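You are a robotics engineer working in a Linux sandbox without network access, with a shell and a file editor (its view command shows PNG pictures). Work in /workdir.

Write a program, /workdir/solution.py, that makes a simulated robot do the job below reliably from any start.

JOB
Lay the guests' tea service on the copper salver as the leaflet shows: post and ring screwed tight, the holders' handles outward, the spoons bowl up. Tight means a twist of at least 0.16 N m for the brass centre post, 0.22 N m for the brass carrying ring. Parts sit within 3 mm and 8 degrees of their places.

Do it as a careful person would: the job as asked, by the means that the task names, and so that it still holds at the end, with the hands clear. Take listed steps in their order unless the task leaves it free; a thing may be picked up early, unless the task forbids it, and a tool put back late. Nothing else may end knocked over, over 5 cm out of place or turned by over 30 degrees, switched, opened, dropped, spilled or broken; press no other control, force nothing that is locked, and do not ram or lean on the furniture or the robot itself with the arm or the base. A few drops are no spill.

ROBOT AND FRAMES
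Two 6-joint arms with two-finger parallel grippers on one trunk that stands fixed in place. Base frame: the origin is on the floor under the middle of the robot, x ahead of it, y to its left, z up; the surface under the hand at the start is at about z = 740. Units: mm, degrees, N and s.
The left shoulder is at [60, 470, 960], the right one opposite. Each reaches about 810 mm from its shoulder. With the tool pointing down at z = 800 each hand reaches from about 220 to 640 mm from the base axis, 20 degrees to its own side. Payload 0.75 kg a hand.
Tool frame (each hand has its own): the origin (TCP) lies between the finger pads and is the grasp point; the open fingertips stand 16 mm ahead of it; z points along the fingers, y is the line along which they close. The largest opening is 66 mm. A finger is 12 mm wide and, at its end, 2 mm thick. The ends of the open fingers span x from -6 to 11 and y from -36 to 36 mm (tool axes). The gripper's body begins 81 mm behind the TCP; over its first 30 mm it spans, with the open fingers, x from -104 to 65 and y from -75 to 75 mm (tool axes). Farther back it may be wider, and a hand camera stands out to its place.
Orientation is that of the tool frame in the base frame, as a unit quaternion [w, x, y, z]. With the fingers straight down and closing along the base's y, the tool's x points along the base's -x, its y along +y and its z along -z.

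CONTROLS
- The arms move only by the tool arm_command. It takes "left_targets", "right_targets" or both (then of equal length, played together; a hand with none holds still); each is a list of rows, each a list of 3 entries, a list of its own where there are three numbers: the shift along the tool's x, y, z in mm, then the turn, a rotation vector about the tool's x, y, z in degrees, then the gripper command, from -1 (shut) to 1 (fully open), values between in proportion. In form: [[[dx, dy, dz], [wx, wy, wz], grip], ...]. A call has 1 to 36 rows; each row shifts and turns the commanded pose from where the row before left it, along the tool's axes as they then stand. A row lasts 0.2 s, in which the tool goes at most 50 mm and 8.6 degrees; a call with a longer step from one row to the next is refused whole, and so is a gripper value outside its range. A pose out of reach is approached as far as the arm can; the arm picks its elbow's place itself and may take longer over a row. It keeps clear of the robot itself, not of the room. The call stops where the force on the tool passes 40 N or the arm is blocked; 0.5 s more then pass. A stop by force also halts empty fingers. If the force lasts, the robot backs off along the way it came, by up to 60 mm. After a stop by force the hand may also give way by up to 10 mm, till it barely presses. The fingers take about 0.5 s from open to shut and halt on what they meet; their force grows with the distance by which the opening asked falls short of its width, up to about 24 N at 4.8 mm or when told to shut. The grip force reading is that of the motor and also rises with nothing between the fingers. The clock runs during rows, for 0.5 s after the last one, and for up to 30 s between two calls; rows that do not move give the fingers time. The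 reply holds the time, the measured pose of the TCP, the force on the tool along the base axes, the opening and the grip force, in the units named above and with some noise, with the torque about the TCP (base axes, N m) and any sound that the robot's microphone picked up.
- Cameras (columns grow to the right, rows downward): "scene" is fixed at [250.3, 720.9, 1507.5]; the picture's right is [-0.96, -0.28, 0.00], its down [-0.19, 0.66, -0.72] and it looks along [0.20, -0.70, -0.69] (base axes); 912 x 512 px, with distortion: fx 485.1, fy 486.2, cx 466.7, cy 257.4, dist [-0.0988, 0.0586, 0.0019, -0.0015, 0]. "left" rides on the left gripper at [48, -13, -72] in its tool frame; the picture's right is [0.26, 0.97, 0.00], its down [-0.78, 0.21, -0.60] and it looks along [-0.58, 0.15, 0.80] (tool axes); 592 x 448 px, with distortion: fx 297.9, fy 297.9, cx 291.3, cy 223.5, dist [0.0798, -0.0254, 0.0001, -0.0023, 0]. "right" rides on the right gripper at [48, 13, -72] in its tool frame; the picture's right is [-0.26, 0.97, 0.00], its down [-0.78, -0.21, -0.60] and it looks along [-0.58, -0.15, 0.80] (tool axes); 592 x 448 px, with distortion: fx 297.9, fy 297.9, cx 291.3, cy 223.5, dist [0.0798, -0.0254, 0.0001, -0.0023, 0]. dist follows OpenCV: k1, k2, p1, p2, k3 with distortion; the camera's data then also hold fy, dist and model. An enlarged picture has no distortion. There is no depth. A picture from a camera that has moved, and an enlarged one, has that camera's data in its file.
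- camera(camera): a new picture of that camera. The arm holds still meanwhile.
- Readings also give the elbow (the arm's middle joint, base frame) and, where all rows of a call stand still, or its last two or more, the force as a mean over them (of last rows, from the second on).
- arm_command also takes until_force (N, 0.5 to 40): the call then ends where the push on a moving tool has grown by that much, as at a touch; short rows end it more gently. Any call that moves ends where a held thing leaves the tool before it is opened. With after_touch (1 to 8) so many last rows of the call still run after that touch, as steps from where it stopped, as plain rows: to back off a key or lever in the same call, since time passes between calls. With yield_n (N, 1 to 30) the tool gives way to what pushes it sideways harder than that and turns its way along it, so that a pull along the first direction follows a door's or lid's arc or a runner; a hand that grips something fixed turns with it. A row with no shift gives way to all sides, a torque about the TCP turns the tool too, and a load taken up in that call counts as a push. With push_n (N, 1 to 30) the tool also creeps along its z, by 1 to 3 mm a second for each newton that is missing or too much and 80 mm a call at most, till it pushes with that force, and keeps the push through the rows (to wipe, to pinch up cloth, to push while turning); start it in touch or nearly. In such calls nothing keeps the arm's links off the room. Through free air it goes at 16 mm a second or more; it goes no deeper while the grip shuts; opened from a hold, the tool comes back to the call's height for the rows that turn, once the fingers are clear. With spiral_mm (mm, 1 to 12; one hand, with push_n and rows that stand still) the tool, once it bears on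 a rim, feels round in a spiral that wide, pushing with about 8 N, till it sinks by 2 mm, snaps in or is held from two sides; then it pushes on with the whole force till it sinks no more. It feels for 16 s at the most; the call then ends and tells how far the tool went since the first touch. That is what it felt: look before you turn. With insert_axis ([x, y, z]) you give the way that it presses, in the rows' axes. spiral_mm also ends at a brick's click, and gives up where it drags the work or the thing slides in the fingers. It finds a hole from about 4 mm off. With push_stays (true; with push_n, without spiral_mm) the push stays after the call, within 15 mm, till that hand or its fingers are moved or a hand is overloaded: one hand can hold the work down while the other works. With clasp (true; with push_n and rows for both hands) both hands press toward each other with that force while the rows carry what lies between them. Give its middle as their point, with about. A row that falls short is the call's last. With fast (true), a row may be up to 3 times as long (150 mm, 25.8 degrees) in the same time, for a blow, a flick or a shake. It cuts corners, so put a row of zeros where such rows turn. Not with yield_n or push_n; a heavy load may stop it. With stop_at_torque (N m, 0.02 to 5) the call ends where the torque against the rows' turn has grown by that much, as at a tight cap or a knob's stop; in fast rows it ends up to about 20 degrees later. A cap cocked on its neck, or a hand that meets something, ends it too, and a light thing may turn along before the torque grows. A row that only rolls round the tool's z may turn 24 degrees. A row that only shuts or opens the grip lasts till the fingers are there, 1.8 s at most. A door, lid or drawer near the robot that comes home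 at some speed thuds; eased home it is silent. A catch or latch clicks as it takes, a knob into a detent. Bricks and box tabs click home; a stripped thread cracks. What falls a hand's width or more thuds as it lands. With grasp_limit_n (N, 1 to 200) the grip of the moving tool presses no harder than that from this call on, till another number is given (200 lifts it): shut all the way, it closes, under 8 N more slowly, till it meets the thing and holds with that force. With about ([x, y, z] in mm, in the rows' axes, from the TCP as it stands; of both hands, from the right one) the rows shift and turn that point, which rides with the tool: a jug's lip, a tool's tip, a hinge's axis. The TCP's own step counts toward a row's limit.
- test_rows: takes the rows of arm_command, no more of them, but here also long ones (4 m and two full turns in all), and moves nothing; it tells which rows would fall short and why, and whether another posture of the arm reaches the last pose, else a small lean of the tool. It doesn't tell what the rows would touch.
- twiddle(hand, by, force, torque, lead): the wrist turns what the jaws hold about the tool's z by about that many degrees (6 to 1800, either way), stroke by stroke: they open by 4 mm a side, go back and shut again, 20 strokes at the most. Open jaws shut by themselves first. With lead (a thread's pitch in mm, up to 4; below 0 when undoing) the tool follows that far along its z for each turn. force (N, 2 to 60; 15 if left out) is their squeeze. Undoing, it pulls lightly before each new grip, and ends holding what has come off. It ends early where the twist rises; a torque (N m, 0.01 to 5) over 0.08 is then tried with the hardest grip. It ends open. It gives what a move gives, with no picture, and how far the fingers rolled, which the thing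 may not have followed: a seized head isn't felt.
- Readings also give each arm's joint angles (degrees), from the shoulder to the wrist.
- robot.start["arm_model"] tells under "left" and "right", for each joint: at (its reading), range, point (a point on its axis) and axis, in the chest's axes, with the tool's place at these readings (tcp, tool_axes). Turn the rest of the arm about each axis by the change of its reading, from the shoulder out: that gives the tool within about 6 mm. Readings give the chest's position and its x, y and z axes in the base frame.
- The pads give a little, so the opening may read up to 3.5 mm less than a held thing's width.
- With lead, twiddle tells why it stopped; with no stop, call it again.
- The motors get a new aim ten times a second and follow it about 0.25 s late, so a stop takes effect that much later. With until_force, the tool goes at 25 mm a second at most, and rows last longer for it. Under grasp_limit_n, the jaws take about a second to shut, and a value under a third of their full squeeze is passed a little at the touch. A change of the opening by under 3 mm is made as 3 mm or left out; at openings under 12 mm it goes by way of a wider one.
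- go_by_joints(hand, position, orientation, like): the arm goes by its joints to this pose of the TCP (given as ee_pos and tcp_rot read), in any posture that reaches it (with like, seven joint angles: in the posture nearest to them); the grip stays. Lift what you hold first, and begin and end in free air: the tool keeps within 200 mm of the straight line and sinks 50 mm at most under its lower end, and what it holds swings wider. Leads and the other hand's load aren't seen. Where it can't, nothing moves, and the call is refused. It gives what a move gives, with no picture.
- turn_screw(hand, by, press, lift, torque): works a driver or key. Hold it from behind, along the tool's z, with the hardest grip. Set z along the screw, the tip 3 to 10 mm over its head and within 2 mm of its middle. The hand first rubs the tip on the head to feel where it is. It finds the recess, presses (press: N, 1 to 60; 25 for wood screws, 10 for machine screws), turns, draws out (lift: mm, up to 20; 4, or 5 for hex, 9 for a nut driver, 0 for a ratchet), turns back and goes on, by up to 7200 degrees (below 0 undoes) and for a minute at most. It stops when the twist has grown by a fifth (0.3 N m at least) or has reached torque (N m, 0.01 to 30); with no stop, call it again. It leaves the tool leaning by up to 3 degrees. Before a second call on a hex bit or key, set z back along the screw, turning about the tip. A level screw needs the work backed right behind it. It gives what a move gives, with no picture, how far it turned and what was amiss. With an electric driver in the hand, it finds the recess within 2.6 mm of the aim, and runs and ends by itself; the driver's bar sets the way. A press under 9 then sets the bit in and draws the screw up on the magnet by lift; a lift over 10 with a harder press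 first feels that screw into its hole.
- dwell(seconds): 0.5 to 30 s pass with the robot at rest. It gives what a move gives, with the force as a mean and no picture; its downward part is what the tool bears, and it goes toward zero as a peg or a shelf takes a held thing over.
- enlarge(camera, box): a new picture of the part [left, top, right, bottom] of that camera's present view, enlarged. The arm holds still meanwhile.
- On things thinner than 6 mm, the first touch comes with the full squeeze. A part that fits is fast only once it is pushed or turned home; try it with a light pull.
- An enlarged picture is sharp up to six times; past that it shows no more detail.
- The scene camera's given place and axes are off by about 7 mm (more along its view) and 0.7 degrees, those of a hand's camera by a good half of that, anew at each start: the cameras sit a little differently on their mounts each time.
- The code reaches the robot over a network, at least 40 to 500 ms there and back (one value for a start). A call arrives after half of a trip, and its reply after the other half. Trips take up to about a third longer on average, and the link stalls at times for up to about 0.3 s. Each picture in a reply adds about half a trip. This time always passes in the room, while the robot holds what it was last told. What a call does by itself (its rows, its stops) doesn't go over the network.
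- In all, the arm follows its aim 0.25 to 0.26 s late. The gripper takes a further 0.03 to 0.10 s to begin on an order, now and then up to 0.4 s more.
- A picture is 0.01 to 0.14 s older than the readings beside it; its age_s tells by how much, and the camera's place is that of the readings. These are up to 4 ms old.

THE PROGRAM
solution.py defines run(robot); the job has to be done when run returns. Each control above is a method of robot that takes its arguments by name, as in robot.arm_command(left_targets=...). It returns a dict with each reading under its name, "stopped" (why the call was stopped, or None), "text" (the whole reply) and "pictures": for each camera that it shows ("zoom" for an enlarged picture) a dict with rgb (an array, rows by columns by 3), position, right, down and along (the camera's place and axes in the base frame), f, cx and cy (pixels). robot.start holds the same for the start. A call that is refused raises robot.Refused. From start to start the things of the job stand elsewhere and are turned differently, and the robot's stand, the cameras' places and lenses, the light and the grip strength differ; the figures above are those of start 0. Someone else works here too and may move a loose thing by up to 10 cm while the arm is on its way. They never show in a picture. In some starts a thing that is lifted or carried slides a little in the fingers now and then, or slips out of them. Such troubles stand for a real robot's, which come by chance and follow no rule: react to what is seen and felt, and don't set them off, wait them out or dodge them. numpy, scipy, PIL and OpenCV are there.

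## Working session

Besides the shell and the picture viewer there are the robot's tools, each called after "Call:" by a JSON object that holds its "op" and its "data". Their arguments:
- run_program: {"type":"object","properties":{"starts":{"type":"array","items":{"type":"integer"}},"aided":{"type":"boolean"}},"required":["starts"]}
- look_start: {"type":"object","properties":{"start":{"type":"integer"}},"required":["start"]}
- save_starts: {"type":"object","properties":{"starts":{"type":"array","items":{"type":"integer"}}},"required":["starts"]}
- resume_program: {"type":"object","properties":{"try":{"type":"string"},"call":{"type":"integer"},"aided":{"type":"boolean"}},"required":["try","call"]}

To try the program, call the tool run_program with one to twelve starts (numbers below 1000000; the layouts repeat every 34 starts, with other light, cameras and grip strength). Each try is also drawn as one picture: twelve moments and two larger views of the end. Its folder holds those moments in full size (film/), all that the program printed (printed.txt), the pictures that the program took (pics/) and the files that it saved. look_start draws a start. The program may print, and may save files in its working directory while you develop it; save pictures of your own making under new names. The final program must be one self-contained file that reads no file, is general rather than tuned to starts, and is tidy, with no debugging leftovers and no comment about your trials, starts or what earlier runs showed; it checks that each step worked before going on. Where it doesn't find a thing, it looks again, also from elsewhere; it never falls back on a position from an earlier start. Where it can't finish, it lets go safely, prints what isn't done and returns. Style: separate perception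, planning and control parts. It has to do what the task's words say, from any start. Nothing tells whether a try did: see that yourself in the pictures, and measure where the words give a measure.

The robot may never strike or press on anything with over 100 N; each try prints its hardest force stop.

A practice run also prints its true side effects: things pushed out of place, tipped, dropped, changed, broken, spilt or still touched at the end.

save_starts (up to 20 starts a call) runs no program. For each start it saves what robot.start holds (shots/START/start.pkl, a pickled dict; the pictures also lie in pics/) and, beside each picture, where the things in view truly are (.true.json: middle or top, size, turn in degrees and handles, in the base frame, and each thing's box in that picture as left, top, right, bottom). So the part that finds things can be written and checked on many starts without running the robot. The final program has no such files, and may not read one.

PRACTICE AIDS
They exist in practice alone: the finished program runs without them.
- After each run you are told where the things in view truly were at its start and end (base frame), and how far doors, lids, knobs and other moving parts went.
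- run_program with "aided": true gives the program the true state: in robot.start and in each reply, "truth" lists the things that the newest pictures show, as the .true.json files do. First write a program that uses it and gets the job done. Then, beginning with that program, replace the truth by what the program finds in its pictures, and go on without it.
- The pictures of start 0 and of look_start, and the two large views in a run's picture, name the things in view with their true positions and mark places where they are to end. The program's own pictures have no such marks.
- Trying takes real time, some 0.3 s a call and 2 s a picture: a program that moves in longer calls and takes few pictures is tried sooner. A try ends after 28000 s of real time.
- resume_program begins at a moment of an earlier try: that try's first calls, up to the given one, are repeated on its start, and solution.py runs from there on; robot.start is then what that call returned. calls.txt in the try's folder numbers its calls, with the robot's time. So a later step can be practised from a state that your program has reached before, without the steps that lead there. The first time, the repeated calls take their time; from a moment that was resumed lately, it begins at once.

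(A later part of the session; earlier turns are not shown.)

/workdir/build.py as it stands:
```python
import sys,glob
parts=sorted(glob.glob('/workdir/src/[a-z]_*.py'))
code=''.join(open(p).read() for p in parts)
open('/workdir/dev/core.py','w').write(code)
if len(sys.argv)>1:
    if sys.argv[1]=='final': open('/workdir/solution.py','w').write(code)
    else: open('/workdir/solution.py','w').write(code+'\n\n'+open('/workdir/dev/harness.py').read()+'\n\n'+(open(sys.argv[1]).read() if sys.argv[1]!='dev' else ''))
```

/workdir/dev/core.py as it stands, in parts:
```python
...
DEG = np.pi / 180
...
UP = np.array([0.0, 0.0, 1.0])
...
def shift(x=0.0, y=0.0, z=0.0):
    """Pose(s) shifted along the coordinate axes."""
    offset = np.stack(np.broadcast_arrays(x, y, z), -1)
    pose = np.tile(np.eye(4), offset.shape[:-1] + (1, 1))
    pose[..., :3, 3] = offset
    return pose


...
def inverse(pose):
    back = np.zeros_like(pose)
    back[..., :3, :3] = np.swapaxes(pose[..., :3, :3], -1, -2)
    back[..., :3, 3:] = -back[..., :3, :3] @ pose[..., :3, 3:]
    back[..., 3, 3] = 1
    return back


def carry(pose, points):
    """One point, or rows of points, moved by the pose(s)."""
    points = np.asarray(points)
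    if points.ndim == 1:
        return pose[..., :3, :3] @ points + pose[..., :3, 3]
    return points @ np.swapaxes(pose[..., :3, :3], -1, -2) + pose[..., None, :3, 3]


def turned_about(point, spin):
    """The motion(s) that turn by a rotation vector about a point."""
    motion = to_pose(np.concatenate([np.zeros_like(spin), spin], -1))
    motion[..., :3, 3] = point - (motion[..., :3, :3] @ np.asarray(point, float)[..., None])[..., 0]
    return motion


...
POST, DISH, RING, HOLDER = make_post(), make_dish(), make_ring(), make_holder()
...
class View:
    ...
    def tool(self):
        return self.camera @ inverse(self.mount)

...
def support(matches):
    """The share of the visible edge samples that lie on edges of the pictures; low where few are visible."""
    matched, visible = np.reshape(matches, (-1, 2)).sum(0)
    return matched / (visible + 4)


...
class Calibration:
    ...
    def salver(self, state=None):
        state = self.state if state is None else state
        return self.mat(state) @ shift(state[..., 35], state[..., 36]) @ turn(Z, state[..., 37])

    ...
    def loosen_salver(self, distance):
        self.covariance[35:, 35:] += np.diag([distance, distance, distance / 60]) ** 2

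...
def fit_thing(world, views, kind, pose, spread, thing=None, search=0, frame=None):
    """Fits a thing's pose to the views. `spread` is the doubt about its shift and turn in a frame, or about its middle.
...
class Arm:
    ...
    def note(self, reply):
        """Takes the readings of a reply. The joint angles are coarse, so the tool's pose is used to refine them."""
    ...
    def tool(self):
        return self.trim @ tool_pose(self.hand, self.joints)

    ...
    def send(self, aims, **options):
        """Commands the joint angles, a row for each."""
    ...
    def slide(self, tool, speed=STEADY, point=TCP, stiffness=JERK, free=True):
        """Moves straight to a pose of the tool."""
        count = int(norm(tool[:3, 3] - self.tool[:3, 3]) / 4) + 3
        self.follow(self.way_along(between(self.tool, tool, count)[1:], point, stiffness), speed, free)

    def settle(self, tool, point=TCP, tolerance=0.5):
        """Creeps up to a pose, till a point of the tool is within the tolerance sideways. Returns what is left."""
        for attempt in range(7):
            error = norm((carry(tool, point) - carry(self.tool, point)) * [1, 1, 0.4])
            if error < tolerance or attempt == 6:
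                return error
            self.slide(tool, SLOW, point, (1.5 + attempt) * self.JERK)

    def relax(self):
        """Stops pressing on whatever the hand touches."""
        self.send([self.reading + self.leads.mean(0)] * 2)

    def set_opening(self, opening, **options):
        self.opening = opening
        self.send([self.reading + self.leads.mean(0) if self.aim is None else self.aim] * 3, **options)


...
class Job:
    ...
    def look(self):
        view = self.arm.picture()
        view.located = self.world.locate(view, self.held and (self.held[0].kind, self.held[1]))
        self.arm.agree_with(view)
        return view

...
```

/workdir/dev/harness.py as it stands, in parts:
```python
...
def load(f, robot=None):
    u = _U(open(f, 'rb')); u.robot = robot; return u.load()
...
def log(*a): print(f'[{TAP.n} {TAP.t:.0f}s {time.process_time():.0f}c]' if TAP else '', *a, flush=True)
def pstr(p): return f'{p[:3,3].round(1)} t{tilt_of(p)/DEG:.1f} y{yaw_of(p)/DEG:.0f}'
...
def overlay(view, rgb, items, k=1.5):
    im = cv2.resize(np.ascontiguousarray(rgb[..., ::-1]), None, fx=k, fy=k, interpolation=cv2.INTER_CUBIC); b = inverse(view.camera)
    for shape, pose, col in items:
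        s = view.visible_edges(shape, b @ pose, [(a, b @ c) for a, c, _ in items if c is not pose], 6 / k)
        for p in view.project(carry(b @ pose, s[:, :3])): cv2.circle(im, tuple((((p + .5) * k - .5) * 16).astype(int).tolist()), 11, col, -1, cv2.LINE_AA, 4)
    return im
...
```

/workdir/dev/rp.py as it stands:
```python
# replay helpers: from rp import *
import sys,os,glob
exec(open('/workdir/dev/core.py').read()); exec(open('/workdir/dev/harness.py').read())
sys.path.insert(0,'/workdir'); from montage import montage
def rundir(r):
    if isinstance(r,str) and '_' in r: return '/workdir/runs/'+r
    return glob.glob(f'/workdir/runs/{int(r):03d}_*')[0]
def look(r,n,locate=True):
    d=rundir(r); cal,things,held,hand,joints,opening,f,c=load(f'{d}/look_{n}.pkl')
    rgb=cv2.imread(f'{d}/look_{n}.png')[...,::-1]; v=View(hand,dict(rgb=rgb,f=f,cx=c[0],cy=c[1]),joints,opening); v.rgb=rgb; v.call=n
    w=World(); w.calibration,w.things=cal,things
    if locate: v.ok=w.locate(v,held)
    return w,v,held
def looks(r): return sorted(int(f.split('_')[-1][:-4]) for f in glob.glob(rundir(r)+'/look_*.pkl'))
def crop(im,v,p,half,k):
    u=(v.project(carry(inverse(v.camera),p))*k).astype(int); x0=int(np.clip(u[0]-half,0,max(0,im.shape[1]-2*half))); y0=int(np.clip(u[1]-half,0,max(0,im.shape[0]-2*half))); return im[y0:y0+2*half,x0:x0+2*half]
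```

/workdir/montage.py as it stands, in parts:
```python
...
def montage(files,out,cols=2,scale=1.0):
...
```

```bash
cd /workdir; cat runs/010_start2/out.txt | cut -c1-200
```

```text
A creep
70 40 [-0.24 -2.2  -0.52  0.14 -0.11  0.1 ]
       [-0.21 -2.17 -0.49  0.11 -0.11  0.1 ]
       [-0.21 -2.05 -0.47  0.11 -0.1   0.1 ]
       [-0.19 -1.96 -0.39  0.11 -0.13  0.1 ]
70 -40 [ 0.16 -0.53  0.25  0.02 -0.48 -0.  ]
       [ 0.16 -0.53  0.18  0.02 -0.45 -0.  ]
       [ 0.19 -0.54  0.16 -0.05 -0.47  0.01]
       [ 0.16 -0.55  0.02 -0.06 -0.39  0.  ]
22 10 [ 0.17 -2.06 -0.6  -0.08 -0.14 -0.12]
       [ 0.16 -2.02 -0.57 -0.06 -0.13 -0.1 ]
       [ 0.16 -1.98 -0.55 -0.07 -0.15 -0.1 ]
       [ 0.14 -1.91 -0.45 -0.08 -0.22 -0.1 ]
22 -10 [ 0.12 -0.42  0.07 -0.05 -0.28 -0.11]
       [ 0.11 -0.46  0.07 -0.07 -0.31 -0.11]
       [ 0.11 -0.47  0.01 -0.07 -0.27 -0.11]
       [ 0.1  -0.54 -0.05 -0.07 -0.29 -0.11]
190 80 [ 0.12 -1.91 -0.74 -0.04  0.01  0.23]
       [ 0.12 -1.88 -0.66 -0.05 -0.04  0.22]
       [ 0.12 -1.85 -0.63 -0.05 -0.04  0.22]
       [ 0.11 -1.78 -0.53 -0.05 -0.11  0.22]
190 -80 [ 0.14 -0.31 -0.08  0.14 -0.34 -0.43]
       [ 0.14 -0.32 -0.13  0.15 -0.28 -0.43]
       [ 0.14 -0.33 -0.17  0.15 -0.32 -0.43]
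       [ 0.11 -0.37 -0.25  0.14 -0.27 -0.43]
B stairs
1 [-0.06 -0.12 -0.22  0.41  0.16 -0.17] [1.26 3.58 2.38 0.38 1.67 1.33]
1 [-0.04 -0.1  -0.32  0.43  0.21 -0.14] [1.27 3.62 2.54 0.41 1.68 1.35]
1 [-0.06 -0.36 -0.25  0.18 -0.12 -0.1 ] [1.3  3.93 2.52 0.7  2.05 1.36]
1 [ 0.01 -0.32 -0.32  0.16 -0.07 -0.04] [1.26 3.94 2.64 0.77 2.05 1.35]
1 [ 0.02 -0.25 -0.38  0.22  0.16  0.01] [1.28 3.92 2.74 0.76 1.87 1.35]
1 [-0.01 -0.22 -0.51  0.26  0.24 -0.02] [1.33 3.94 2.92 0.77 1.85 1.44]
1 [-0.01 -0.17 -0.55  0.31  0.3   0.02] [1.36 3.94 3.02 0.77 1.84 1.44]
1 [-0.   -0.25 -0.52  0.03  0.34  0.09] [1.37 4.07 3.03 1.1  1.85 1.42]
1 [ 0.02 -0.3  -0.46  0.09  0.29  0.14] [1.38 4.16 3.02 1.09 1.95 1.43]
1 [ 0.02 -0.28 -0.44  0.15  0.33  0.18] [1.4  4.2  3.05 1.08 1.96 1.43]
1 [ 0.01 -0.23 -0.43  0.2   0.35  0.22] [1.44 4.19 3.09 1.08 1.99 1.44]
1 [-0.   -0.44 -0.38  0.24 -0.11  0.08] [1.48 4.46 3.09 1.1  2.5  1.63]
1 [-0.05 -0.4  -0.33  0.29 -0.05  0.12] [1.55 4.47 3.09 1.09 2.49 1.64]
1 [-0.03 -0.39 -0.25  0.33 -0.01  0.17] [1.55 4.51 3.06 1.1  2.49 1.64]
1 [-0.06 -0.39 -0.21  0.4   0.05 -0.37] [1.61 4.56 3.07 1.08 2.49 2.23]
1 [-0.04 -0.48 -0.17  0.08  0.11 -0.31] [1.61 4.7  3.09 1.45 2.47 2.23]
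1 [-0.01 -0.42 -0.21  0.11  0.17 -0.28] [1.61 4.69 3.17 1.48 2.47 2.24]
1 [ 0.01 -0.42 -0.14  0.15  0.21 -0.23] [1.61 4.73 3.16 1.48 2.47 2.24]
1 [ 0.01 -0.37 -0.18  0.19  0.26 -0.19] [1.64 4.74 3.25 1.49 2.47 2.25]
1 [-0.01 -0.31 -0.32  0.22  0.33 -0.22] [1.68 4.73 3.43 1.51 2.45 2.33]
1 [-0.02 -0.36 -0.34  0.3   0.39 -0.18] [1.72 4.83 3.51 1.48 2.45 2.34]
1 [-0.02 -0.33 -0.32  0.32  0.42 -0.23] [1.74 4.85 3.54 1.51 2.46 2.45]
-1 [-0.23 -2.1  -0.28  0.02 -0.61 -0.46] [0.93 4.07 1.44 0.26 1.94 1.12]
-1 [-0.19 -2.14 -0.23 -0.06 -0.58 -0.33] [0.86 4.05 1.34 0.29 1.86 0.95]
-1 [-0.17 -2.05 -0.29  0.11 -0.34 -0.36] [0.81 3.92 1.35 0.07 1.57 0.92]
-1 [-0.14 -2.02 -0.3   0.04 -0.06 -0.24] [0.76 3.84 1.32 0.09 1.24 0.75]
-1 [-0.15 -2.05 -0.33 -0.01 -0.11 -0.28] [0.75 3.82 1.3  0.09 1.24 0.75]
-1 [-0.1  -2.08 -0.36 -0.08 -0.17 -0.24] [0.67 3.8  1.27 0.11 1.26 0.65]
-1 [-0.11 -1.98 -0.38  0.01 -0.02 -0.27] [ 0.66  3.65  1.24 -0.03  1.05  0.63]
-1 [-0.14 -1.86 -0.43  0.05  0.04 -0.33] [ 0.66  3.48  1.25 -0.12  0.95  0.64]
-1 [-0.17 -1.89 -0.47 -0.   -0.01 -0.38] [ 0.66  3.46  1.23 -0.12  0.95  0.64]
-1 [-0.2  -1.91 -0.5  -0.06 -0.16 -0.43] [ 0.67  3.42  1.22 -0.11  1.04  0.64]
-1 [-0.22 -1.93 -0.26  0.08 -0.33 -0.29] [ 0.67  3.39  0.92 -0.3   1.17  0.45]
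-1 [-0.12 -1.98 -0.26 -0.05 -0.38 -0.23] [ 0.54  3.4   0.88 -0.22  1.16  0.34]
-1 [-0.1  -1.99 -0.28  0.04 -0.11 -0.28] [ 0.5   3.36  0.84 -0.36  0.85  0.34]
-1 [-0.04 -2.03 -0.31 -0.13 -0.17 -0.12] [ 0.42  3.34  0.83 -0.24  0.85  0.13]
-1 [-0.08 -2.05 -0.38  0.02 -0.22 -0.18] [ 0.43  3.32  0.84 -0.44  0.86  0.15]
-1 [-0.12 -2.09 -0.29  0.04 -0.29 -0.22] [ 0.44  3.3   0.7  -0.51  0.88  0.13]
-1 [-0.07 -1.95 -0.26 -0.11  0.07 -0.07] [ 0.37  3.12  0.63 -0.41  0.47 -0.07]
-1 [-0.1  -1.96 -0.34 -0.14  0.03 -0.12] [ 0.38  3.07  0.65 -0.42  0.45 -0.07]
-1 [-0.1  -2.   -0.4  -0.01 -0.04 -0.17] [ 0.35  3.07  0.66 -0.61  0.47 -0.06]
-1 [-0.12 -2.03 -0.44 -0.04 -0.08 -0.22] [ 0.34  3.05  0.65 -0.62  0.47 -0.06]
-1 [-0.13 -2.06 -0.46 -0.11 -0.22 -0.27] [ 0.33  3.03  0.62 -0.61  0.56 -0.06]
-1 [-0.16 -2.08 -0.35  0.07 -0.08 -0.31] [ 0.34  3.    0.47 -0.84  0.37 -0.07]
C dither d1
[-0.03 -1.23 -0.37  0.11  0.01 -0.09]
[-0.12 -1.29 -0.26  0.16  0.2   0.11]
[ 0.12 -1.28 -0.52 -0.1   0.07  0.24]
[-0.05 -1.31 -0.6   0.17  0.24  0.02]
[-0.05 -1.55 -0.06  0.08 -0.1  -0.03]
[-0.03 -1.46 -0.32  0.06 -0.16  0.01]
[-0.12 -1.25 -0.73 -0.01  0.29 -0.03]
[-0.   -1.01 -0.59  0.11  0.2  -0.07]
[-0.12 -1.27 -0.5   0.11  0.03 -0.19]
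[-0.12 -1.16 -0.61  0.13  0.06 -0.3 ]
std [0.07 0.14 0.19 0.08 0.14 0.14]
C dither d2
[-0.07 -1.18 -0.32  0.22  0.14 -0.21]
[-0.12 -1.41 -0.13  0.1  -0.13 -0.08]
[ 0.1  -1.15 -0.3   0.19  0.   -0.01]
[ 0.06 -1.13 -0.44  0.01  0.08 -0.03]
[-0.   -1.22 -0.23  0.13 -0.19  0.06]
[ 0.06 -1.46 -0.05 -0.01 -0.09 -0.01]
[ 0.01 -1.24 -0.26  0.1  -0.03  0.25]
[ 0.09 -1.15 -0.38  0.04 -0.07 -0.01]
[-0.06 -1.33 -0.    0.03 -0.04  0.15]
[ 0.07 -1.22 -0.25  0.06 -0.14  0.03]
std [0.07 0.11 0.13 0.07 0.1  0.12]
D descents 3
Traceback (most recent call last):
  File "solution.py", line 1856, in run
    try: main(TAP)
         ~~~~^^^^^
  File "solution.py", line 1884, in main
    a.send([q-4*d]*2); a.send([q-1.2*d]*2); a.send(list(np.linspace(q-1.2*d,q,n+1)[1:])); print(lead()); R.append(lead())
    ~~~~~~^^^^^^^^^^^
  File "solution.py", line 1506, in send
    self.note(self.robot.arm_command(**{f"{self.hand}_targets": rows}, **options))
              ~~~~~~~~~~~~~~~~~~~~~~^^^^^^^^^^^^^^^^^^^^^^^^^^^^^^^^^^^^^^^^^^^^^
  File "solution.py", line 1806, in call
    r = getattr(s.robot, name)(**k)
Refused: row 1 steps farther than a row can; nothing moved
[115 162s 1c] end
```

```bash
cd /workdir; cat > dev/x3.py <<'E'
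def main(robot):
    job,(pl,pose,g)=load('/workdir/runs/009_start2/state_98.pkl',robot); a=job.arm; a.note(robot.start); w=job.world
    log(a.reading/DEG)
    def show(t): log(t,'roll',round(a.reading[5]/DEG,1),'lead',(a.aim-a.reading)/DEG,'tcp',a.tool[:3,3],'F',a.readings['wrist_force'],a.readings['torque'],a.gap)
    for stroke in range(5):
        while a.aim[5]<160*DEG:
            q=a.aim.copy(); a.send([q+np.array([0,0,0,0,0,k*DEG]) for k in (7,14,20)]); show('turn')
            if abs(a.readings['torque'][2])>0.45: break
        v=job.look(); log('salver',pstr(w.calibration.salver())); w.calibration.loosen_salver(3)
        if abs(a.readings['torque'][2])>0.45: break
        a.set_opening(40); q=a.aim.copy(); t=q.copy(); t[5]=-160*DEG; a.send(list(np.linspace(q,t,16)[1:])); a.set_opening(0); show('regrip')
    a.relax(); a.set_opening(50); v=job.look()
E
python3 build.py dev/x3.py
```

```text
(no output)
```

Call:
{"op": "resume_program", "data": {"try": "009_start2", "call": 98}}

```text
start 2: the program ran to its end; ended at 310 s after 93 calls; force stops 0; side effects: none; picture: runs/011_start2/film.png
truly, at the start (base frame, mm): copper service salver middle [385.0, 120.0, 774.0], turned -90.0 degrees; copper sugar dish middle [253.0, -77.0, 769.0], turned -4.0 degrees; copper glass holder middle [266.0, 327.0, 774.0], turned 90.0 degrees; blue-rimmed tea glass middle [226.0, 560.0, 765.0], turned -168.0 degrees; copper glass lid middle [246.0, -224.0, 770.0], turned -69.0 degrees; guest spoon middle [527.0, -15.0, 804.0], turned -90.0 degrees; copper glass holder middle [352.0, 327.0, 774.0], turned 90.0 degrees; blue-rimmed tea glass middle [352.0, 435.0, 795.0], turned -90.0 degrees; copper glass lid middle [356.0, -266.0, 761.0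], turned 2.0 degrees; guest spoon middle [527.0, -57.0, 804.0], turned -90.0 degrees; copper glass holder middle [438.0, 327.0, 774.0], turned 90.0 degrees; blue-rimmed tea glass middle [438.0, 435.0, 795.0], turned -90.0 degrees; copper glass lid middle [347.0, -193.0, 770.0], turned -88.0 degrees; guest spoon middle [527.0, -99.0, 804.0], turned -90.0 degrees; copper glass holder middle [524.0, 327.0, 774.0], turned 90.0 degrees; blue-rimmed tea glass middle [524.0, 435.0, 795.0], turned -90.0 degrees
truly, at the end (base frame, mm): copper service salver middle [381.0, 125.0, 774.0], turned -91.0 degrees; copper sugar dish middle [253.0, -77.0, 769.0], turned -4.0 degrees; copper glass holder middle [266.0, 327.0, 774.0], turned 90.0 degrees; blue-rimmed tea glass middle [226.0, 560.0, 765.0], turned -168.0 degrees; copper glass lid middle [246.0, -224.0, 770.0], turned -69.0 degrees; guest spoon middle [527.0, -15.0, 804.0], turned -90.0 degrees; copper glass holder middle [352.0, 327.0, 774.0], turned 90.0 degrees; blue-rimmed tea glass middle [352.0, 435.0, 795.0], turned -90.0 degrees; copper glass lid middle [356.0, -267.0, 761.0], turned 2.0 degrees; guest spoon middle [527.0, -57.0, 804.0], turned -90.0 degrees; copper glass holder middle [438.0, 327.0, 774.0], turned 90.0 degrees; blue-rimmed tea glass middle [438.0, 435.0, 795.0], turned -90.0 degrees; copper glass lid middle [347.0, -193.0, 770.0], turned -88.0 degrees; guest spoon middle [527.0, -99.0, 804.0], turned -90.0 degrees; copper glass holder middle [524.0, 327.0, 774.0], turned 90.0 degrees; blue-rimmed tea glass middle [524.0, 435.0, 795.0], turned -90.0 degrees
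```

```bash
cd /workdir; ls runs; cat runs/011*/out.txt | cut -c1-200
```

```text
003_start2
004_start2
005_start16
005_start2
005_start5
006_start2
007_start2
008_start2
009_start2
010_start2
011_start2
[0 0s 1c] [-47.88  32.03  86.12   1.89  60.4   41.67]
[1 191s 1c] turn roll 61.3 lead [-0.04 -0.11 -0.03  0.07 -0.66  0.67] tcp [383.64 118.55 842.38] F [-1.6, 1.4, 10.6] [0.12, 0.28, 0.07] 27.0
[2 192s 1c] turn roll 81.6 lead [-0.01 -0.12 -0.05  0.   -0.66  0.39] tcp [383.53 118.66 842.23] F [-3.0, 4.1, 9.9] [0.24, 0.24, 0.03] 27.0
[3 193s 1c] turn roll 101.5 lead [-0.01 -0.1  -0.15 -0.1  -0.59  0.48] tcp [383.52 119.05 841.96] F [-1.2, 1.7, 10.9] [0.29, 0.28, 0.05] 27.0
[4 194s 1c] turn roll 121.8 lead [-0.04 -0.11 -0.16 -0.02 -0.6   0.2 ] tcp [383.5  119.2  841.89] F [-4.7, 3.9, 8.6] [0.05, -0.07, 0.04] 27.0
[5 196s 1c] turn roll 141.6 lead [-0.05 -0.09 -0.23 -0.04 -0.57  0.39] tcp [383.47 119.5  841.74] F [-2.8, 3.3, 9.3] [0.0, 0.09, 0.0] 27.0
[6 197s 1c] turn roll 161.6 lead [-0.14 -0.02 -0.33  0.07 -0.46  0.39] tcp [383.69 119.78 841.85] F [-1.2, 2.6, 11.7] [0.16, 0.17, 0.06] 27.0
[7 197s 1c]  locate left True mat [384.85 119.51   0.12  -0.28  -0.47  -0.05] trim [ 0.09  0.35  0.02 -0.13 -0.08 -0.07] tool [384. 120. 841.]
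[7 197s 1c] salver [384.6 119.  752. ] t0.0 y0
[8 199s 1c]    grip 40 gap 40.0 0.0
[10 204s 1c]    grip 0 gap 24.8 32.9
[10 204s 1c] regrip roll -159.8 lead [-0.11 -0.41 -0.44 -0.1  -0.06 -0.17] tcp [383.97 120.7  837.76] F [-2.2, 0.7, 2.1] [-0.06, -0.02, -0.02] 24.8
[11 205s 1c] turn roll -140.2 lead [-0.22 -0.43 -0.48  0.16 -0.    0.21] tcp [384.02 120.8  837.46] F [0.5, 0.7, 2.4] [0.12, 0.13, 0.02] 24.8
[12 206s 1c] turn roll -119.9 lead [-0.18 -0.47 -0.52 -0.01  0.12 -0.08] tcp [384.24 120.86 836.92] F [1.7, -2.2, 4.6] [0.2, 0.15, -0.01] 24.8
[13 207s 1c] turn roll -100.1 lead [-0.21 -0.47 -0.53  0.07  0.12  0.12] tcp [384.2  120.91 836.81] F [-1.4, 2.1, -0.3] [-0.02, -0.12, 0.03] 24.6
[14 208s 1c] turn roll -79.9 lead [-0.17 -0.48 -0.54 -0.01  0.12 -0.1 ] tcp [384.13 120.92 836.69] F [-0.5, 0.1, 0.0] [0.15, 0.02, 0.06] 24.6
[15 210s 1c] turn roll -60.3 lead [-0.13 -0.49 -0.53 -0.02  0.13  0.3 ] tcp [383.91 120.69 836.59] F [1.2, -0.6, -0.4] [0.25, 0.04, 0.06] 24.6
[16 211s 1c] turn roll -40.3 lead [-0.14 -0.5  -0.52  0.09  0.15  0.32] tcp [383.81 120.4  836.54] F [1.6, -1.0, -0.2] [0.24, 0.23, 0.08] 24.6
[17 212s 1c] turn roll -20.5 lead [-0.14 -0.52 -0.51  0.09  0.16  0.51] tcp [383.83 120.34 836.46] F [1.0, -1.0, 0.2] [-0.08, 0.29, 0.08] 24.6
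[18 213s 1c] turn roll -0.5 lead [-0.12 -0.59 -0.44  0.1   0.13  0.52] tcp [383.78 120.05 836.17] F [-2.4, 1.7, -0.9] [-0.22, 0.15, 0.06] 24.6
[19 214s 1c] turn roll 19.6 lead [-0.04 -0.59 -0.47  0.07  0.1   0.39] tcp [383.16 119.89 836.04] F [2.0, -0.7, -0.2] [0.16, 0.4, 0.08] 24.6
[20 216s 1c] turn roll 39.6 lead [-0.03 -0.58 -0.53  0.1   0.03  0.41] tcp [382.6  120.18 835.87] F [0.7, -0.8, 0.7] [0.06, 0.43, 0.02] 24.6
[21 217s 1c] turn roll 59.5 lead [ 0.   -0.62 -0.54  0.1   0.03  0.51] tcp [382.3  120.13 835.48] F [0.0, 0.0, 1.1] [0.09, 0.42, 0.05] 24.6
[22 218s 1c] turn roll 80.0 lead [ 0.01 -0.63 -0.55  0.09 -0.06 -0.  ] tcp [381.98 120.31 835.36] F [-2.2, 2.3, -0.2] [0.02, 0.06, -0.01] 24.3
[23 220s 1c] turn roll 99.5 lead [ 0.07 -0.63 -0.55 -0.04 -0.16  0.5 ] tcp [381.71 120.55 835.38] F [-1.2, 1.1, 1.1] [0.23, 0.06, 0.03] 24.3
[24 221s 1c] turn roll 119.6 lead [ 0.05 -0.62 -0.58 -0.02 -0.19  0.4 ] tcp [381.55 120.83 835.33] F [-0.5, -0.1, 1.3] [0.28, 0.2, 0.07] 24.3
[25 222s 1c] turn roll 139.6 lead [ 0.05 -0.63 -0.6  -0.12 -0.21  0.41] tcp [381.68 121.16 835.23] F [-0.9, 1.3, 2.2] [0.17, 0.18, 0.05] 24.3
[26 223s 1c] turn roll 159.9 lead [-0.02 -0.67 -0.53 -0.   -0.28  0.12] tcp [381.89 121.28 835.19] F [0.0, -0.2, 0.7] [0.1, 0.22, 0.04] 24.3
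[27 223s 1c]  locate left True mat [384.89 119.45   0.12  -2.87   1.2   -0.19] trim [-0.87  0.61  0.17 -0.04 -0.03 -0.  ] tool [381. 121. 835.]
[27 223s 1c] salver [382.  120.6 752. ] t0.0 y-0
[28 225s 1c]    grip 40 gap 40.5 0.0
[30 230s 1c]    grip 0 gap 24.3 33.3
[30 230s 1c] regrip roll -159.8 lead [-0.03 -0.67 -0.55 -0.12  0.   -0.18] tcp [381.82 121.17 834.92] F [-0.1, -0.7, 3.3] [0.06, 0.27, -0.01] 24.3
[31 231s 1c] turn roll -140.1 lead [-0.18 -0.67 -0.56  0.29 -0.01  0.12] tcp [381.76 121.2  834.87] F [-1.7, 2.8, -0.1] [-0.08, 0.3, -0.01] 24.3
[32 232s 1c] turn roll -120.6 lead [-0.15 -0.69 -0.57  0.26 -0.01  0.61] tcp [381.61 121.22 834.66] F [-0.8, 1.1, 0.0] [-0.05, 0.44, 0.09] 24.3
[33 234s 1c] turn roll -100.4 lead [-0.13 -0.71 -0.57  0.15  0.01  0.42] tcp [381.77 121.35 834.49] F [-0.3, -0.6, 0.3] [0.18, 0.47, 0.1] 24.3
[34 235s 1c] turn roll -80.0 lead [-0.09 -0.72 -0.58  0.09  0.    0.03] tcp [381.55 121.31 834.28] F [-1.0, 0.8, 0.7] [0.26, 0.17, 0.0] 24.3
[35 236s 1c] turn roll -60.1 lead [-0.09 -0.77 -0.53  0.09 -0.07  0.12] tcp [381.49 121.33 834.09] F [-1.5, 2.8, 0.3] [0.24, 0.07, 0.02] 24.3
[36 237s 1c] turn roll -40.2 lead [-0.09 -0.78 -0.53  0.09 -0.06  0.2 ] tcp [381.47 121.3  834.  ] F [-2.2, 1.7, -1.3] [0.1, -0.01, 0.02] 24.3
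[37 238s 1c] turn roll -20.2 lead [-0.08 -0.78 -0.54  0.08 -0.06  0.21] tcp [381.4  121.28 833.92] F [-1.5, 2.4, -0.3] [0.01, 0.04, -0.01] 24.3
[38 240s 1c] turn roll -0.0 lead [-0.11 -0.79 -0.54  0.18 -0.07  0.02] tcp [381.31 121.27 833.82] F [-1.0, 1.5, 0.0] [-0.04, 0.08, -0.01] 24.3
[39 241s 1c] turn roll 19.5 lead [-0.11 -0.8  -0.54  0.2  -0.07  0.51] tcp [381.21 121.24 833.74] F [-1.8, 2.2, 0.6] [-0.31, 0.41, 0.04] 24.0
[40 242s 1c] turn roll 39.6 lead [-0.1  -0.83 -0.53  0.08 -0.05  0.4 ] tcp [381.49 121.42 833.52] F [2.6, -1.8, 1.0] [0.01, 0.44, 0.06] 24.0
[41 243s 1c] turn roll 59.7 lead [-0.09 -0.85 -0.55 -0.01 -0.05  0.31] tcp [381.54 121.61 833.37] F [1.9, -1.6, -0.2] [0.27, 0.37, 0.0] 24.0
[42 244s 1c] turn roll 79.6 lead [-0.13 -0.84 -0.63  0.08  0.03  0.42] tcp [381.44 121.75 833.14] F [2.2, -1.3, -0.4] [0.2, 0.36, 0.07] 24.0
[43 246s 1c] turn roll 99.6 lead [-0.04 -0.84 -0.62 -0.11  0.05  0.41] tcp [381.38 121.63 833.09] F [2.3, -2.5, -0.9] [0.32, 0.32, 0.08] 24.0
[44 247s 1c] turn roll 119.5 lead [-0.04 -0.88 -0.64 -0.13  0.1   0.52] tcp [381.39 121.66 832.72] F [2.3, -2.0, 0.8] [0.33, 0.28, 0.05] 24.0
[45 248s 1c] turn roll 139.5 lead [-0.04 -0.89 -0.65 -0.11  0.11  0.52] tcp [381.33 121.65 832.67] F [0.0, 0.1, -0.7] [0.18, 0.08, 0.05] 24.0
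[46 249s 1c] turn roll 159.6 lead [-0.04 -0.9  -0.64 -0.11  0.13  0.42] tcp [381.41 121.59 832.63] F [1.8, -0.8, 2.3] [0.23, 0.19, 0.03] 24.0
[47 249s 2c]  locate left True mat [384.93 119.4    0.11  -3.33   1.94  -0.02] trim [-0.81  0.51  0.02 -0.05 -0.02  0.03] tool [381. 122. 833.]
[47 249s 2c] salver [381.6 121.3 752. ] t0.0 y0
[48 251s 2c]    grip 40 gap 40.0 0.1
[50 256s 2c]    grip 0 gap 24.3 32.7
[50 256s 2c] regrip roll -159.7 lead [-0.03 -0.85 -0.56 -0.03  0.23 -0.29] tcp [381.88 120.79 833.55] F [0.5, -1.1, 0.1] [-0.14, -0.1, 0.01] 24.3
[51 257s 2c] turn roll -140.1 lead [-0.09 -0.89 -0.55  0.17  0.22  0.11] tcp [381.75 120.74 833.25] F [1.1, -1.6, -0.1] [-0.07, 0.0, 0.03] 24.3
[52 259s 2c] turn roll -120.0 lead [-0.03 -0.9  -0.56  0.16  0.11  0.  ] tcp [381.16 120.79 833.13] F [0.6, -1.3, 0.2] [0.13, 0.19, 0.03] 24.3
[53 260s 2c] turn roll -99.9 lead [-0.05 -0.89 -0.61  0.17  0.05 -0.07] tcp [380.89 121.19 832.95] F [1.8, -3.2, 1.7] [0.39, 0.47, 0.01] 24.3
[54 261s 2c] turn roll -80.1 lead [-0.01 -0.9  -0.6   0.07 -0.05  0.1 ] tcp [380.65 121.44 832.83] F [0.8, -1.0, -0.3] [0.4, 0.42, 0.08] 24.3
[55 262s 2c] turn roll -60.2 lead [-0.02 -0.9  -0.65  0.06  0.02  0.19] tcp [380.74 121.57 832.59] F [-1.1, 0.5, 0.4] [0.26, 0.12, 0.05] 24.3
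[56 263s 2c] turn roll -40.2 lead [-0.05 -0.92 -0.66  0.07 -0.06  0.22] tcp [380.62 121.94 832.42] F [0.3, 1.3, -0.8] [0.2, 0.03, 0.07] 24.3
[57 264s 2c] turn roll -20.3 lead [-0.1  -0.9  -0.71  0.07 -0.05  0.31] tcp [380.68 122.38 832.28] F [-0.3, 0.7, 0.0] [0.16, 0.05, 0.07] 24.3
[58 266s 2c] turn roll -0.1 lead [-0.12 -0.89 -0.72  0.08 -0.05  0.13] tcp [380.8  122.52 832.29] F [-0.2, 0.4, 0.0] [-0.1, 0.27, 0.05] 24.3
[59 267s 2c] turn roll 19.9 lead [-0.22 -0.9  -0.7   0.19 -0.06  0.11] tcp [381.18 122.76 832.37] F [0.6, -0.1, 0.3] [-0.02, 0.47, 0.01] 24.3
[60 268s 2c] turn roll 39.9 lead [-0.23 -0.91 -0.71  0.09 -0.04  0.09] tcp [381.43 122.99 832.24] F [1.1, -0.8, 0.0] [0.17, 0.48, 0.0] 24.3
[61 269s 2c] turn roll 59.6 lead [-0.22 -0.91 -0.74 -0.03  0.02  0.4 ] tcp [381.68 123.19 832.08] F [0.5, -0.1, 0.4] [0.15, 0.47, 0.03] 24.0
[62 270s 2c] turn roll 79.9 lead [-0.24 -0.93 -0.74  0.08  0.03  0.11] tcp [381.56 123.07 831.98] F [0.8, -1.0, 0.0] [0.29, 0.45, 0.02] 24.0
[63 271s 2c] turn roll 99.6 lead [-0.24 -0.97 -0.74  0.09  0.11  0.42] tcp [381.65 122.91 831.66] F [0.9, -0.5, -0.2] [0.34, 0.31, 0.04] 24.0
[64 273s 2c] turn roll 119.6 lead [-0.13 -0.98 -0.74 -0.1   0.1   0.42] tcp [381.32 122.78 831.55] F [1.0, -1.5, 1.3] [0.43, 0.19, 0.05] 24.0
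[65 274s 2c] turn roll 139.7 lead [-0.07 -0.98 -0.75 -0.11  0.1   0.31] tcp [380.94 122.52 831.56] F [-1.5, 1.4, -0.5] [0.34, 0.04, 0.03] 24.0
[66 275s 2c] turn roll 159.6 lead [-0.01 -0.99 -0.75 -0.12  0.1   0.4 ] tcp [380.65 122.21 831.5 ] F [-2.7, 0.2, -0.5] [0.19, -0.04, 0.06] 24.0
[67 275s 2c]  locate left True mat [384.97 119.35   0.11  -5.09   2.98  -0.33] trim [-0.81  0.55  0.18 -0.03 -0.01 -0.02] tool [381. 122. 831.]
[67 275s 2c] salver [379.9 122.3 752. ] t0.0 y-0
[68 277s 2c]    grip 40 gap 40.0 0.1
[70 282s 2c]    grip 0 gap 24.3 33.3
[70 282s 2c] regrip roll -159.7 lead [ 0.02 -0.98 -0.55 -0.02 -0.1  -0.28] tcp [380.5  121.4  832.28] F [-2.5, 1.5, 0.7] [-0.15, 0.05, 0.01] 24.3
[71 283s 2c] turn roll -140.2 lead [-0.01 -0.99 -0.57  0.17 -0.11  0.2 ] tcp [380.18 121.3  832.11] F [-0.3, 0.0, -0.3] [-0.01, 0.18, 0.01] 24.3
[72 284s 2c] turn roll -120.0 lead [ 0.02 -1.01 -0.56  0.16 -0.18 -0.01] tcp [379.9  121.33 831.99] F [-0.8, -0.2, 0.3] [0.06, 0.06, -0.02] 24.3
[73 285s 2c] turn roll -100.0 lead [ 0.08 -0.99 -0.61  0.08 -0.16  0.01] tcp [379.57 121.32 831.84] F [-0.5, 1.1, 0.0] [0.07, 0.04, 0.0] 24.3
[74 286s 3c] turn roll -80.2 lead [ 0.07 -1.   -0.63  0.08 -0.17  0.22] tcp [379.51 121.48 831.71] F [-2.8, 2.7, 0.7] [0.06, 0.02, 0.04] 24.3
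[75 288s 3c] turn roll -60.3 lead [ 0.01 -1.02 -0.64  0.09 -0.26  0.32] tcp [379.56 122.1  831.46] F [-1.4, 1.0, 0.6] [0.18, 0.09, 0.05] 24.3
[76 289s 3c] turn roll -40.3 lead [-0.03 -1.03 -0.66  0.06 -0.28  0.3 ] tcp [379.67 122.5  831.23] F [0.0, -0.9, 0.4] [0.3, 0.14, 0.04] 24.3
[77 290s 3c] turn roll -20.2 lead [-0.04 -1.03 -0.66 -0.04 -0.36  0.21] tcp [379.76 122.94 831.25] F [-0.2, 2.0, 0.1] [0.27, 0.2, 0.05] 24.3
[78 291s 3c] turn roll -0.3 lead [-0.1  -1.04 -0.68 -0.03 -0.28  0.31] tcp [380.23 123.16 831.12] F [-0.6, 1.2, -0.4] [0.24, 0.21, 0.08] 24.3
[79 292s 3c] turn roll 20.0 lead [-0.16 -1.03 -0.74 -0.01 -0.16  0.03] tcp [380.59 123.38 830.94] F [0.8, -0.9, 1.1] [0.11, 0.25, 0.01] 24.3
[80 294s 3c] turn roll 39.6 lead [-0.19 -1.04 -0.73 -0.03 -0.14  0.38] tcp [380.87 123.53 830.89] F [0.9, -0.9, -0.6] [0.08, 0.31, 0.05] 24.3
[81 295s 3c] turn roll 59.7 lead [-0.21 -1.08 -0.73 -0.04 -0.08  0.29] tcp [381.1  123.56 830.54] F [0.0, 0.5, 0.6] [0.1, 0.34, 0.05] 24.0
[82 296s 3c] turn roll 79.7 lead [-0.2  -1.08 -0.74 -0.1  -0.07  0.32] tcp [381.09 123.67 830.48] F [-1.8, 1.9, -1.4] [0.08, 0.11, 0.04] 24.0
[83 297s 3c] turn roll 99.6 lead [-0.16 -1.11 -0.72 -0.1  -0.16  0.4 ] tcp [380.7  123.62 830.36] F [0.1, 0.1, 0.6] [0.25, 0.24, 0.07] 24.0
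[84 299s 3c] turn roll 119.6 lead [-0.11 -1.12 -0.73 -0.12 -0.07  0.4 ] tcp [380.55 123.24 830.26] F [0.2, 0.4, 0.0] [0.24, 0.14, 0.09] 24.0
[85 300s 3c] turn roll 139.5 lead [-0.06 -1.13 -0.77 -0.11  0.01  0.49] tcp [380.29 122.95 829.99] F [-0.7, 1.8, -1.2] [0.17, -0.06, 0.03] 24.0
[86 301s 3c] turn roll 159.6 lead [ 0.03 -1.14 -0.76 -0.21  0.02  0.42] tcp [380.   122.62 830.  ] F [-1.9, 1.4, -0.2] [0.13, -0.13, 0.06] 24.0
[87 301s 3c]  locate left True mat [385.   119.32   0.11  -6.15   3.66  -1.28] trim [-0.78  0.5   0.04 -0.03 -0.02 -0.02] tool [380. 123. 830.]
[87 301s 3c] salver [378.9 123.  752. ] t0.0 y-1
[88 303s 3c]    grip 40 gap 40.2 0.0
[90 308s 3c]    grip 0 gap 24.3 33.5
[90 308s 3c] regrip roll -159.6 lead [ 0.04 -1.07 -0.72  0.05  0.13 -0.39] tcp [379.93 121.51 830.86] F [2.2, -2.5, 0.0] [0.05, 0.26, -0.02] 24.3
[92 310s 3c]    grip 50 gap 50.5 0.0
[93 310s 4c]  locate left True mat [385.01 119.29   0.11  -5.32   4.07  -1.29] trim [-0.32  0.27 -0.05  0.01  0.01  0.  ] tool [381. 121. 831.]
[93 310s 4c] end
```

```bash
cd /workdir/dev; cat > t7.py <<'E'
from rp import *
ims=[]
for r,n in [(9,94),(9,98),(11,7),(11,27),(11,87),(11,93)]:
    w,v,held=look(r,n); S=w.calibration.salver()
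    p,m=fit_thing(w,[v],POST,v.tool@held[1] if n==94 else S@shift(z=12),(2,2,5,.05,.05,.01),search=500); print(n,pstr(inverse(S)@p),support(m))
    im=overlay(v,v.rgb,[],4); ims.append(crop(im,v,carry(S,[0,0,25.]),250,4))
montage(ims,'/workdir/v/m.png',3)
E
python3 t7.py
```

```text
94 [-0.6  0.2 31.8] t0.9 y0 0.5403033454317901
98 [ 0.2  0.5 13.5] t1.4 y0 0.5252359154892255
7 [-0.6  0.2 11.5] t0.4 y0 0.5481420328145771
27 [-1.5  0.2 10.6] t0.5 y0 0.5228969237239628
87 [-0.2  0.2  8.9] t0.4 y-0 0.5427485138229792
93 [-0.7  0.5  9.7] t0.3 y0 0.5016036970688906
```

View /workdir/v/m.png

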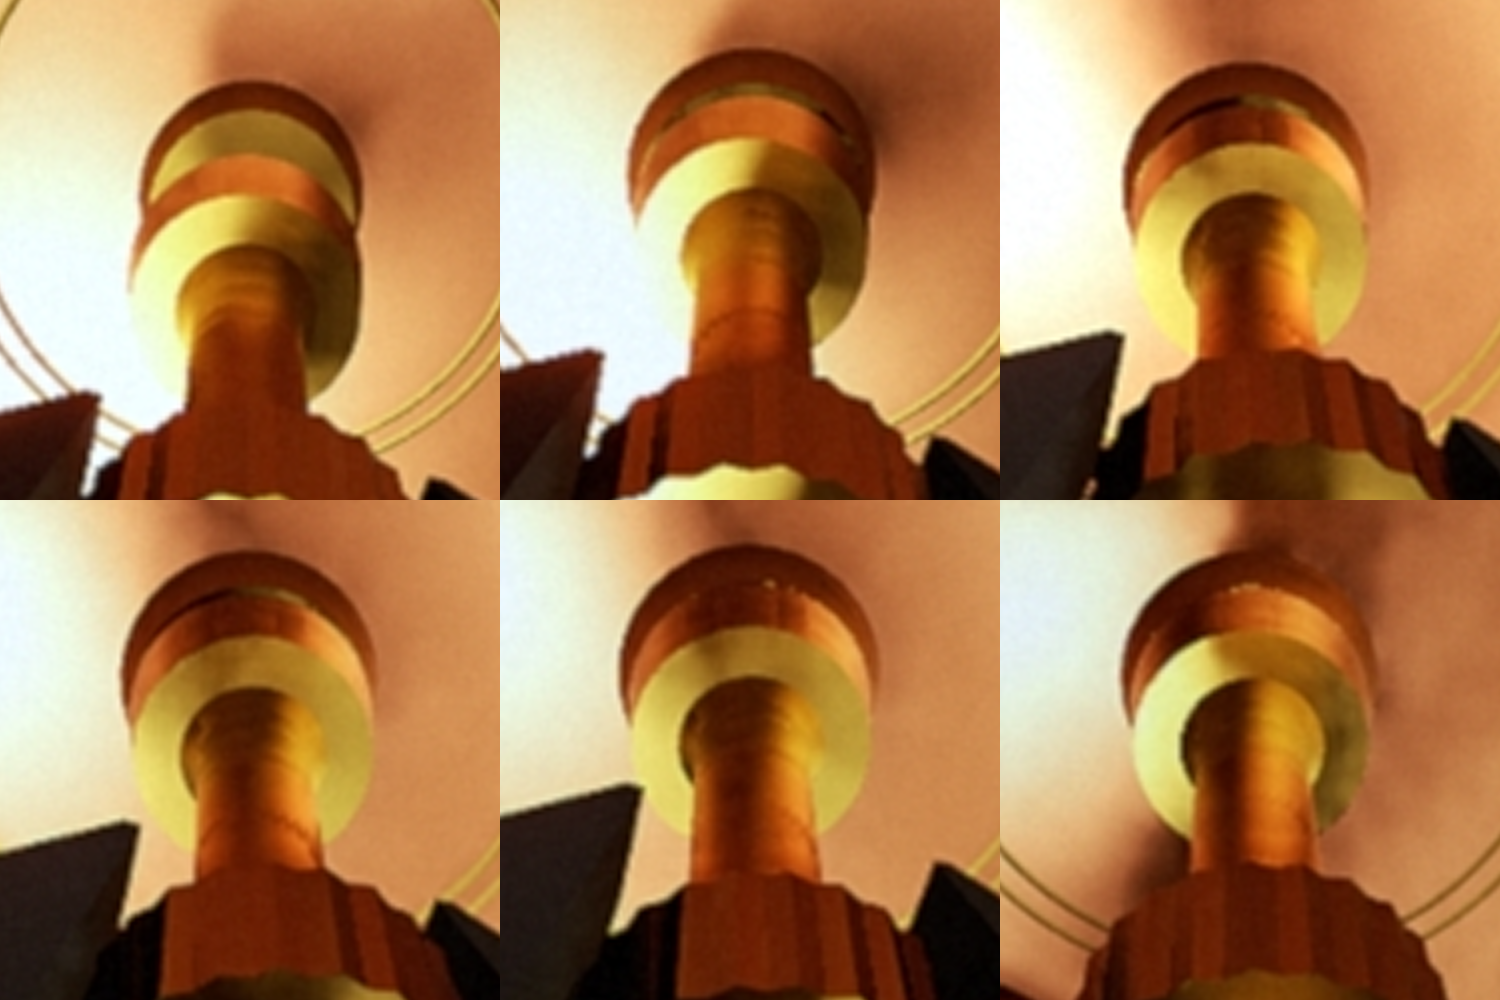

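```bash
cd /workdir; head -3 runs/011_start2/calls.txt; tail -5 runs/011_start2/calls.txt; cat > dev/x3.py <<'E'
def main(robot):
    job,(pl,pose,g)=load('/workdir/runs/009_start2/state_98.pkl',robot); a=job.arm; a.note(robot.start); w=job.world; a.opening=50; a.aim=None; job.held=None
    def show(t): log(t,'roll',round(a.reading[5]/DEG,1),'lead',(a.aim-a.reading)/DEG,'tcp',a.tool[:3,3],'F',a.readings['wrist_force'],a.readings['torque'],a.gap)
    w.calibration.loosen_salver(6); job.look(); S=w.calibration.salver(); T=a.tool; T=turned_about(T[:3,3],np.cross(T[:3,2],-UP))@T; T[:3,3]=carry(S,[0,0,12+74+5.])
    a.slide(T); a.settle(T)
    for stroke in range(3):
        a.set_opening(0); q=a.aim.copy(); q[1]=a.reading[1]+(-0.2+0.7)*DEG; a.send([q,q]); show('press')
        while a.aim[5]<160*DEG:
            q=a.aim.copy(); a.send([q+np.array([0,0,0,0,0,k*DEG]) for k in (4,8)]); show('turn')
            if abs(a.readings['torque'][2])>0.4: break
        v=job.look(); log('salver',pstr(w.calibration.salver())); w.calibration.loosen_salver(3)
        if abs(a.readings['torque'][2])>0.4: break
        a.relax(); a.set_opening(40); q=a.aim.copy(); t=q.copy(); t[5]=-160*DEG; a.send(list(np.linspace(q,t,16)[1:])); 
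    robot.verbose=True
    for k in range(12):
        q=a.aim.copy(); a.send([q+np.array([0,0,0,0,0,2*DEG])]); show('more')
    a.relax(); a.set_opening(50); v=job.look()
E
python3 build.py dev/x3.py
```

```text
1 0.9 s go_by_joints
2 3.4 s arm_command
3 4.3 s go_by_joints
187 306.5 s arm_command
188 307.8 s arm_command
189 308.8 s arm_command
190 310.2 s arm_command
191 310.2 s enlarge
```

Call:
{"op": "resume_program", "data": {"try": "011_start2", "call": 191}}

```text
start 2: the program ran to its end; ended at 341 s after 35 calls; force stops 0; side effects: none; picture: runs/012_start2/film.png
truly, at the start (base frame, mm): copper service salver middle [385.0, 120.0, 774.0], turned -90.0 degrees; copper sugar dish middle [253.0, -77.0, 769.0], turned -4.0 degrees; copper glass holder middle [266.0, 327.0, 774.0], turned 90.0 degrees; blue-rimmed tea glass middle [226.0, 560.0, 765.0], turned -168.0 degrees; copper glass lid middle [246.0, -224.0, 770.0], turned -69.0 degrees; guest spoon middle [527.0, -15.0, 804.0], turned -90.0 degrees; copper glass holder middle [352.0, 327.0, 774.0], turned 90.0 degrees; blue-rimmed tea glass middle [352.0, 435.0, 795.0], turned -90.0 degrees; copper glass lid middle [356.0, -266.0, 761.0], turned 2.0 degrees; guest spoon middle [527.0, -57.0, 804.0], turned -90.0 degrees; copper glass holder middle [438.0, 327.0, 774.0], turned 90.0 degrees; blue-rimmed tea glass middle [438.0, 435.0, 795.0], turned -90.0 degrees; copper glass lid middle [347.0, -193.0, 770.0], turned -88.0 degrees; guest spoon middle [527.0, -99.0, 804.0], turned -90.0 degrees; copper glass holder middle [524.0, 327.0, 774.0], turned 90.0 degrees; blue-rimmed tea glass middle [524.0, 435.0, 795.0], turned -90.0 degrees
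truly, at the end (base frame, mm): copper service salver middle [383.0, 124.0, 774.0], turned -91.0 degrees; copper sugar dish middle [253.0, -77.0, 769.0], turned -4.0 degrees; copper glass holder middle [266.0, 327.0, 774.0], turned 90.0 degrees; blue-rimmed tea glass middle [226.0, 560.0, 765.0], turned -168.0 degrees; copper glass lid middle [246.0, -224.0, 770.0], turned -69.0 degrees; guest spoon middle [527.0, -15.0, 804.0], turned -90.0 degrees; copper glass holder middle [352.0, 327.0, 774.0], turned 90.0 degrees; blue-rimmed tea glass middle [352.0, 435.0, 795.0], turned -90.0 degrees; copper glass lid middle [356.0, -267.0, 761.0], turned 2.0 degrees; copper glass holder middle [438.0, 327.0, 774.0], turned 90.0 degrees; blue-rimmed tea glass middle [438.0, 435.0, 795.0], turned -90.0 degrees; copper glass lid middle [347.0, -193.0, 770.0], turned -88.0 degrees; copper glass holder middle [524.0, 327.0, 774.0], turned 90.0 degrees; blue-rimmed tea glass middle [524.0, 435.0, 795.0], turned -90.0 degrees; copper glass lid middle [524.0, -198.0, 770.0], turned -90.0 degrees; brass centre post middle [383.0, 124.0, 826.0], turned 155.0 degrees
```

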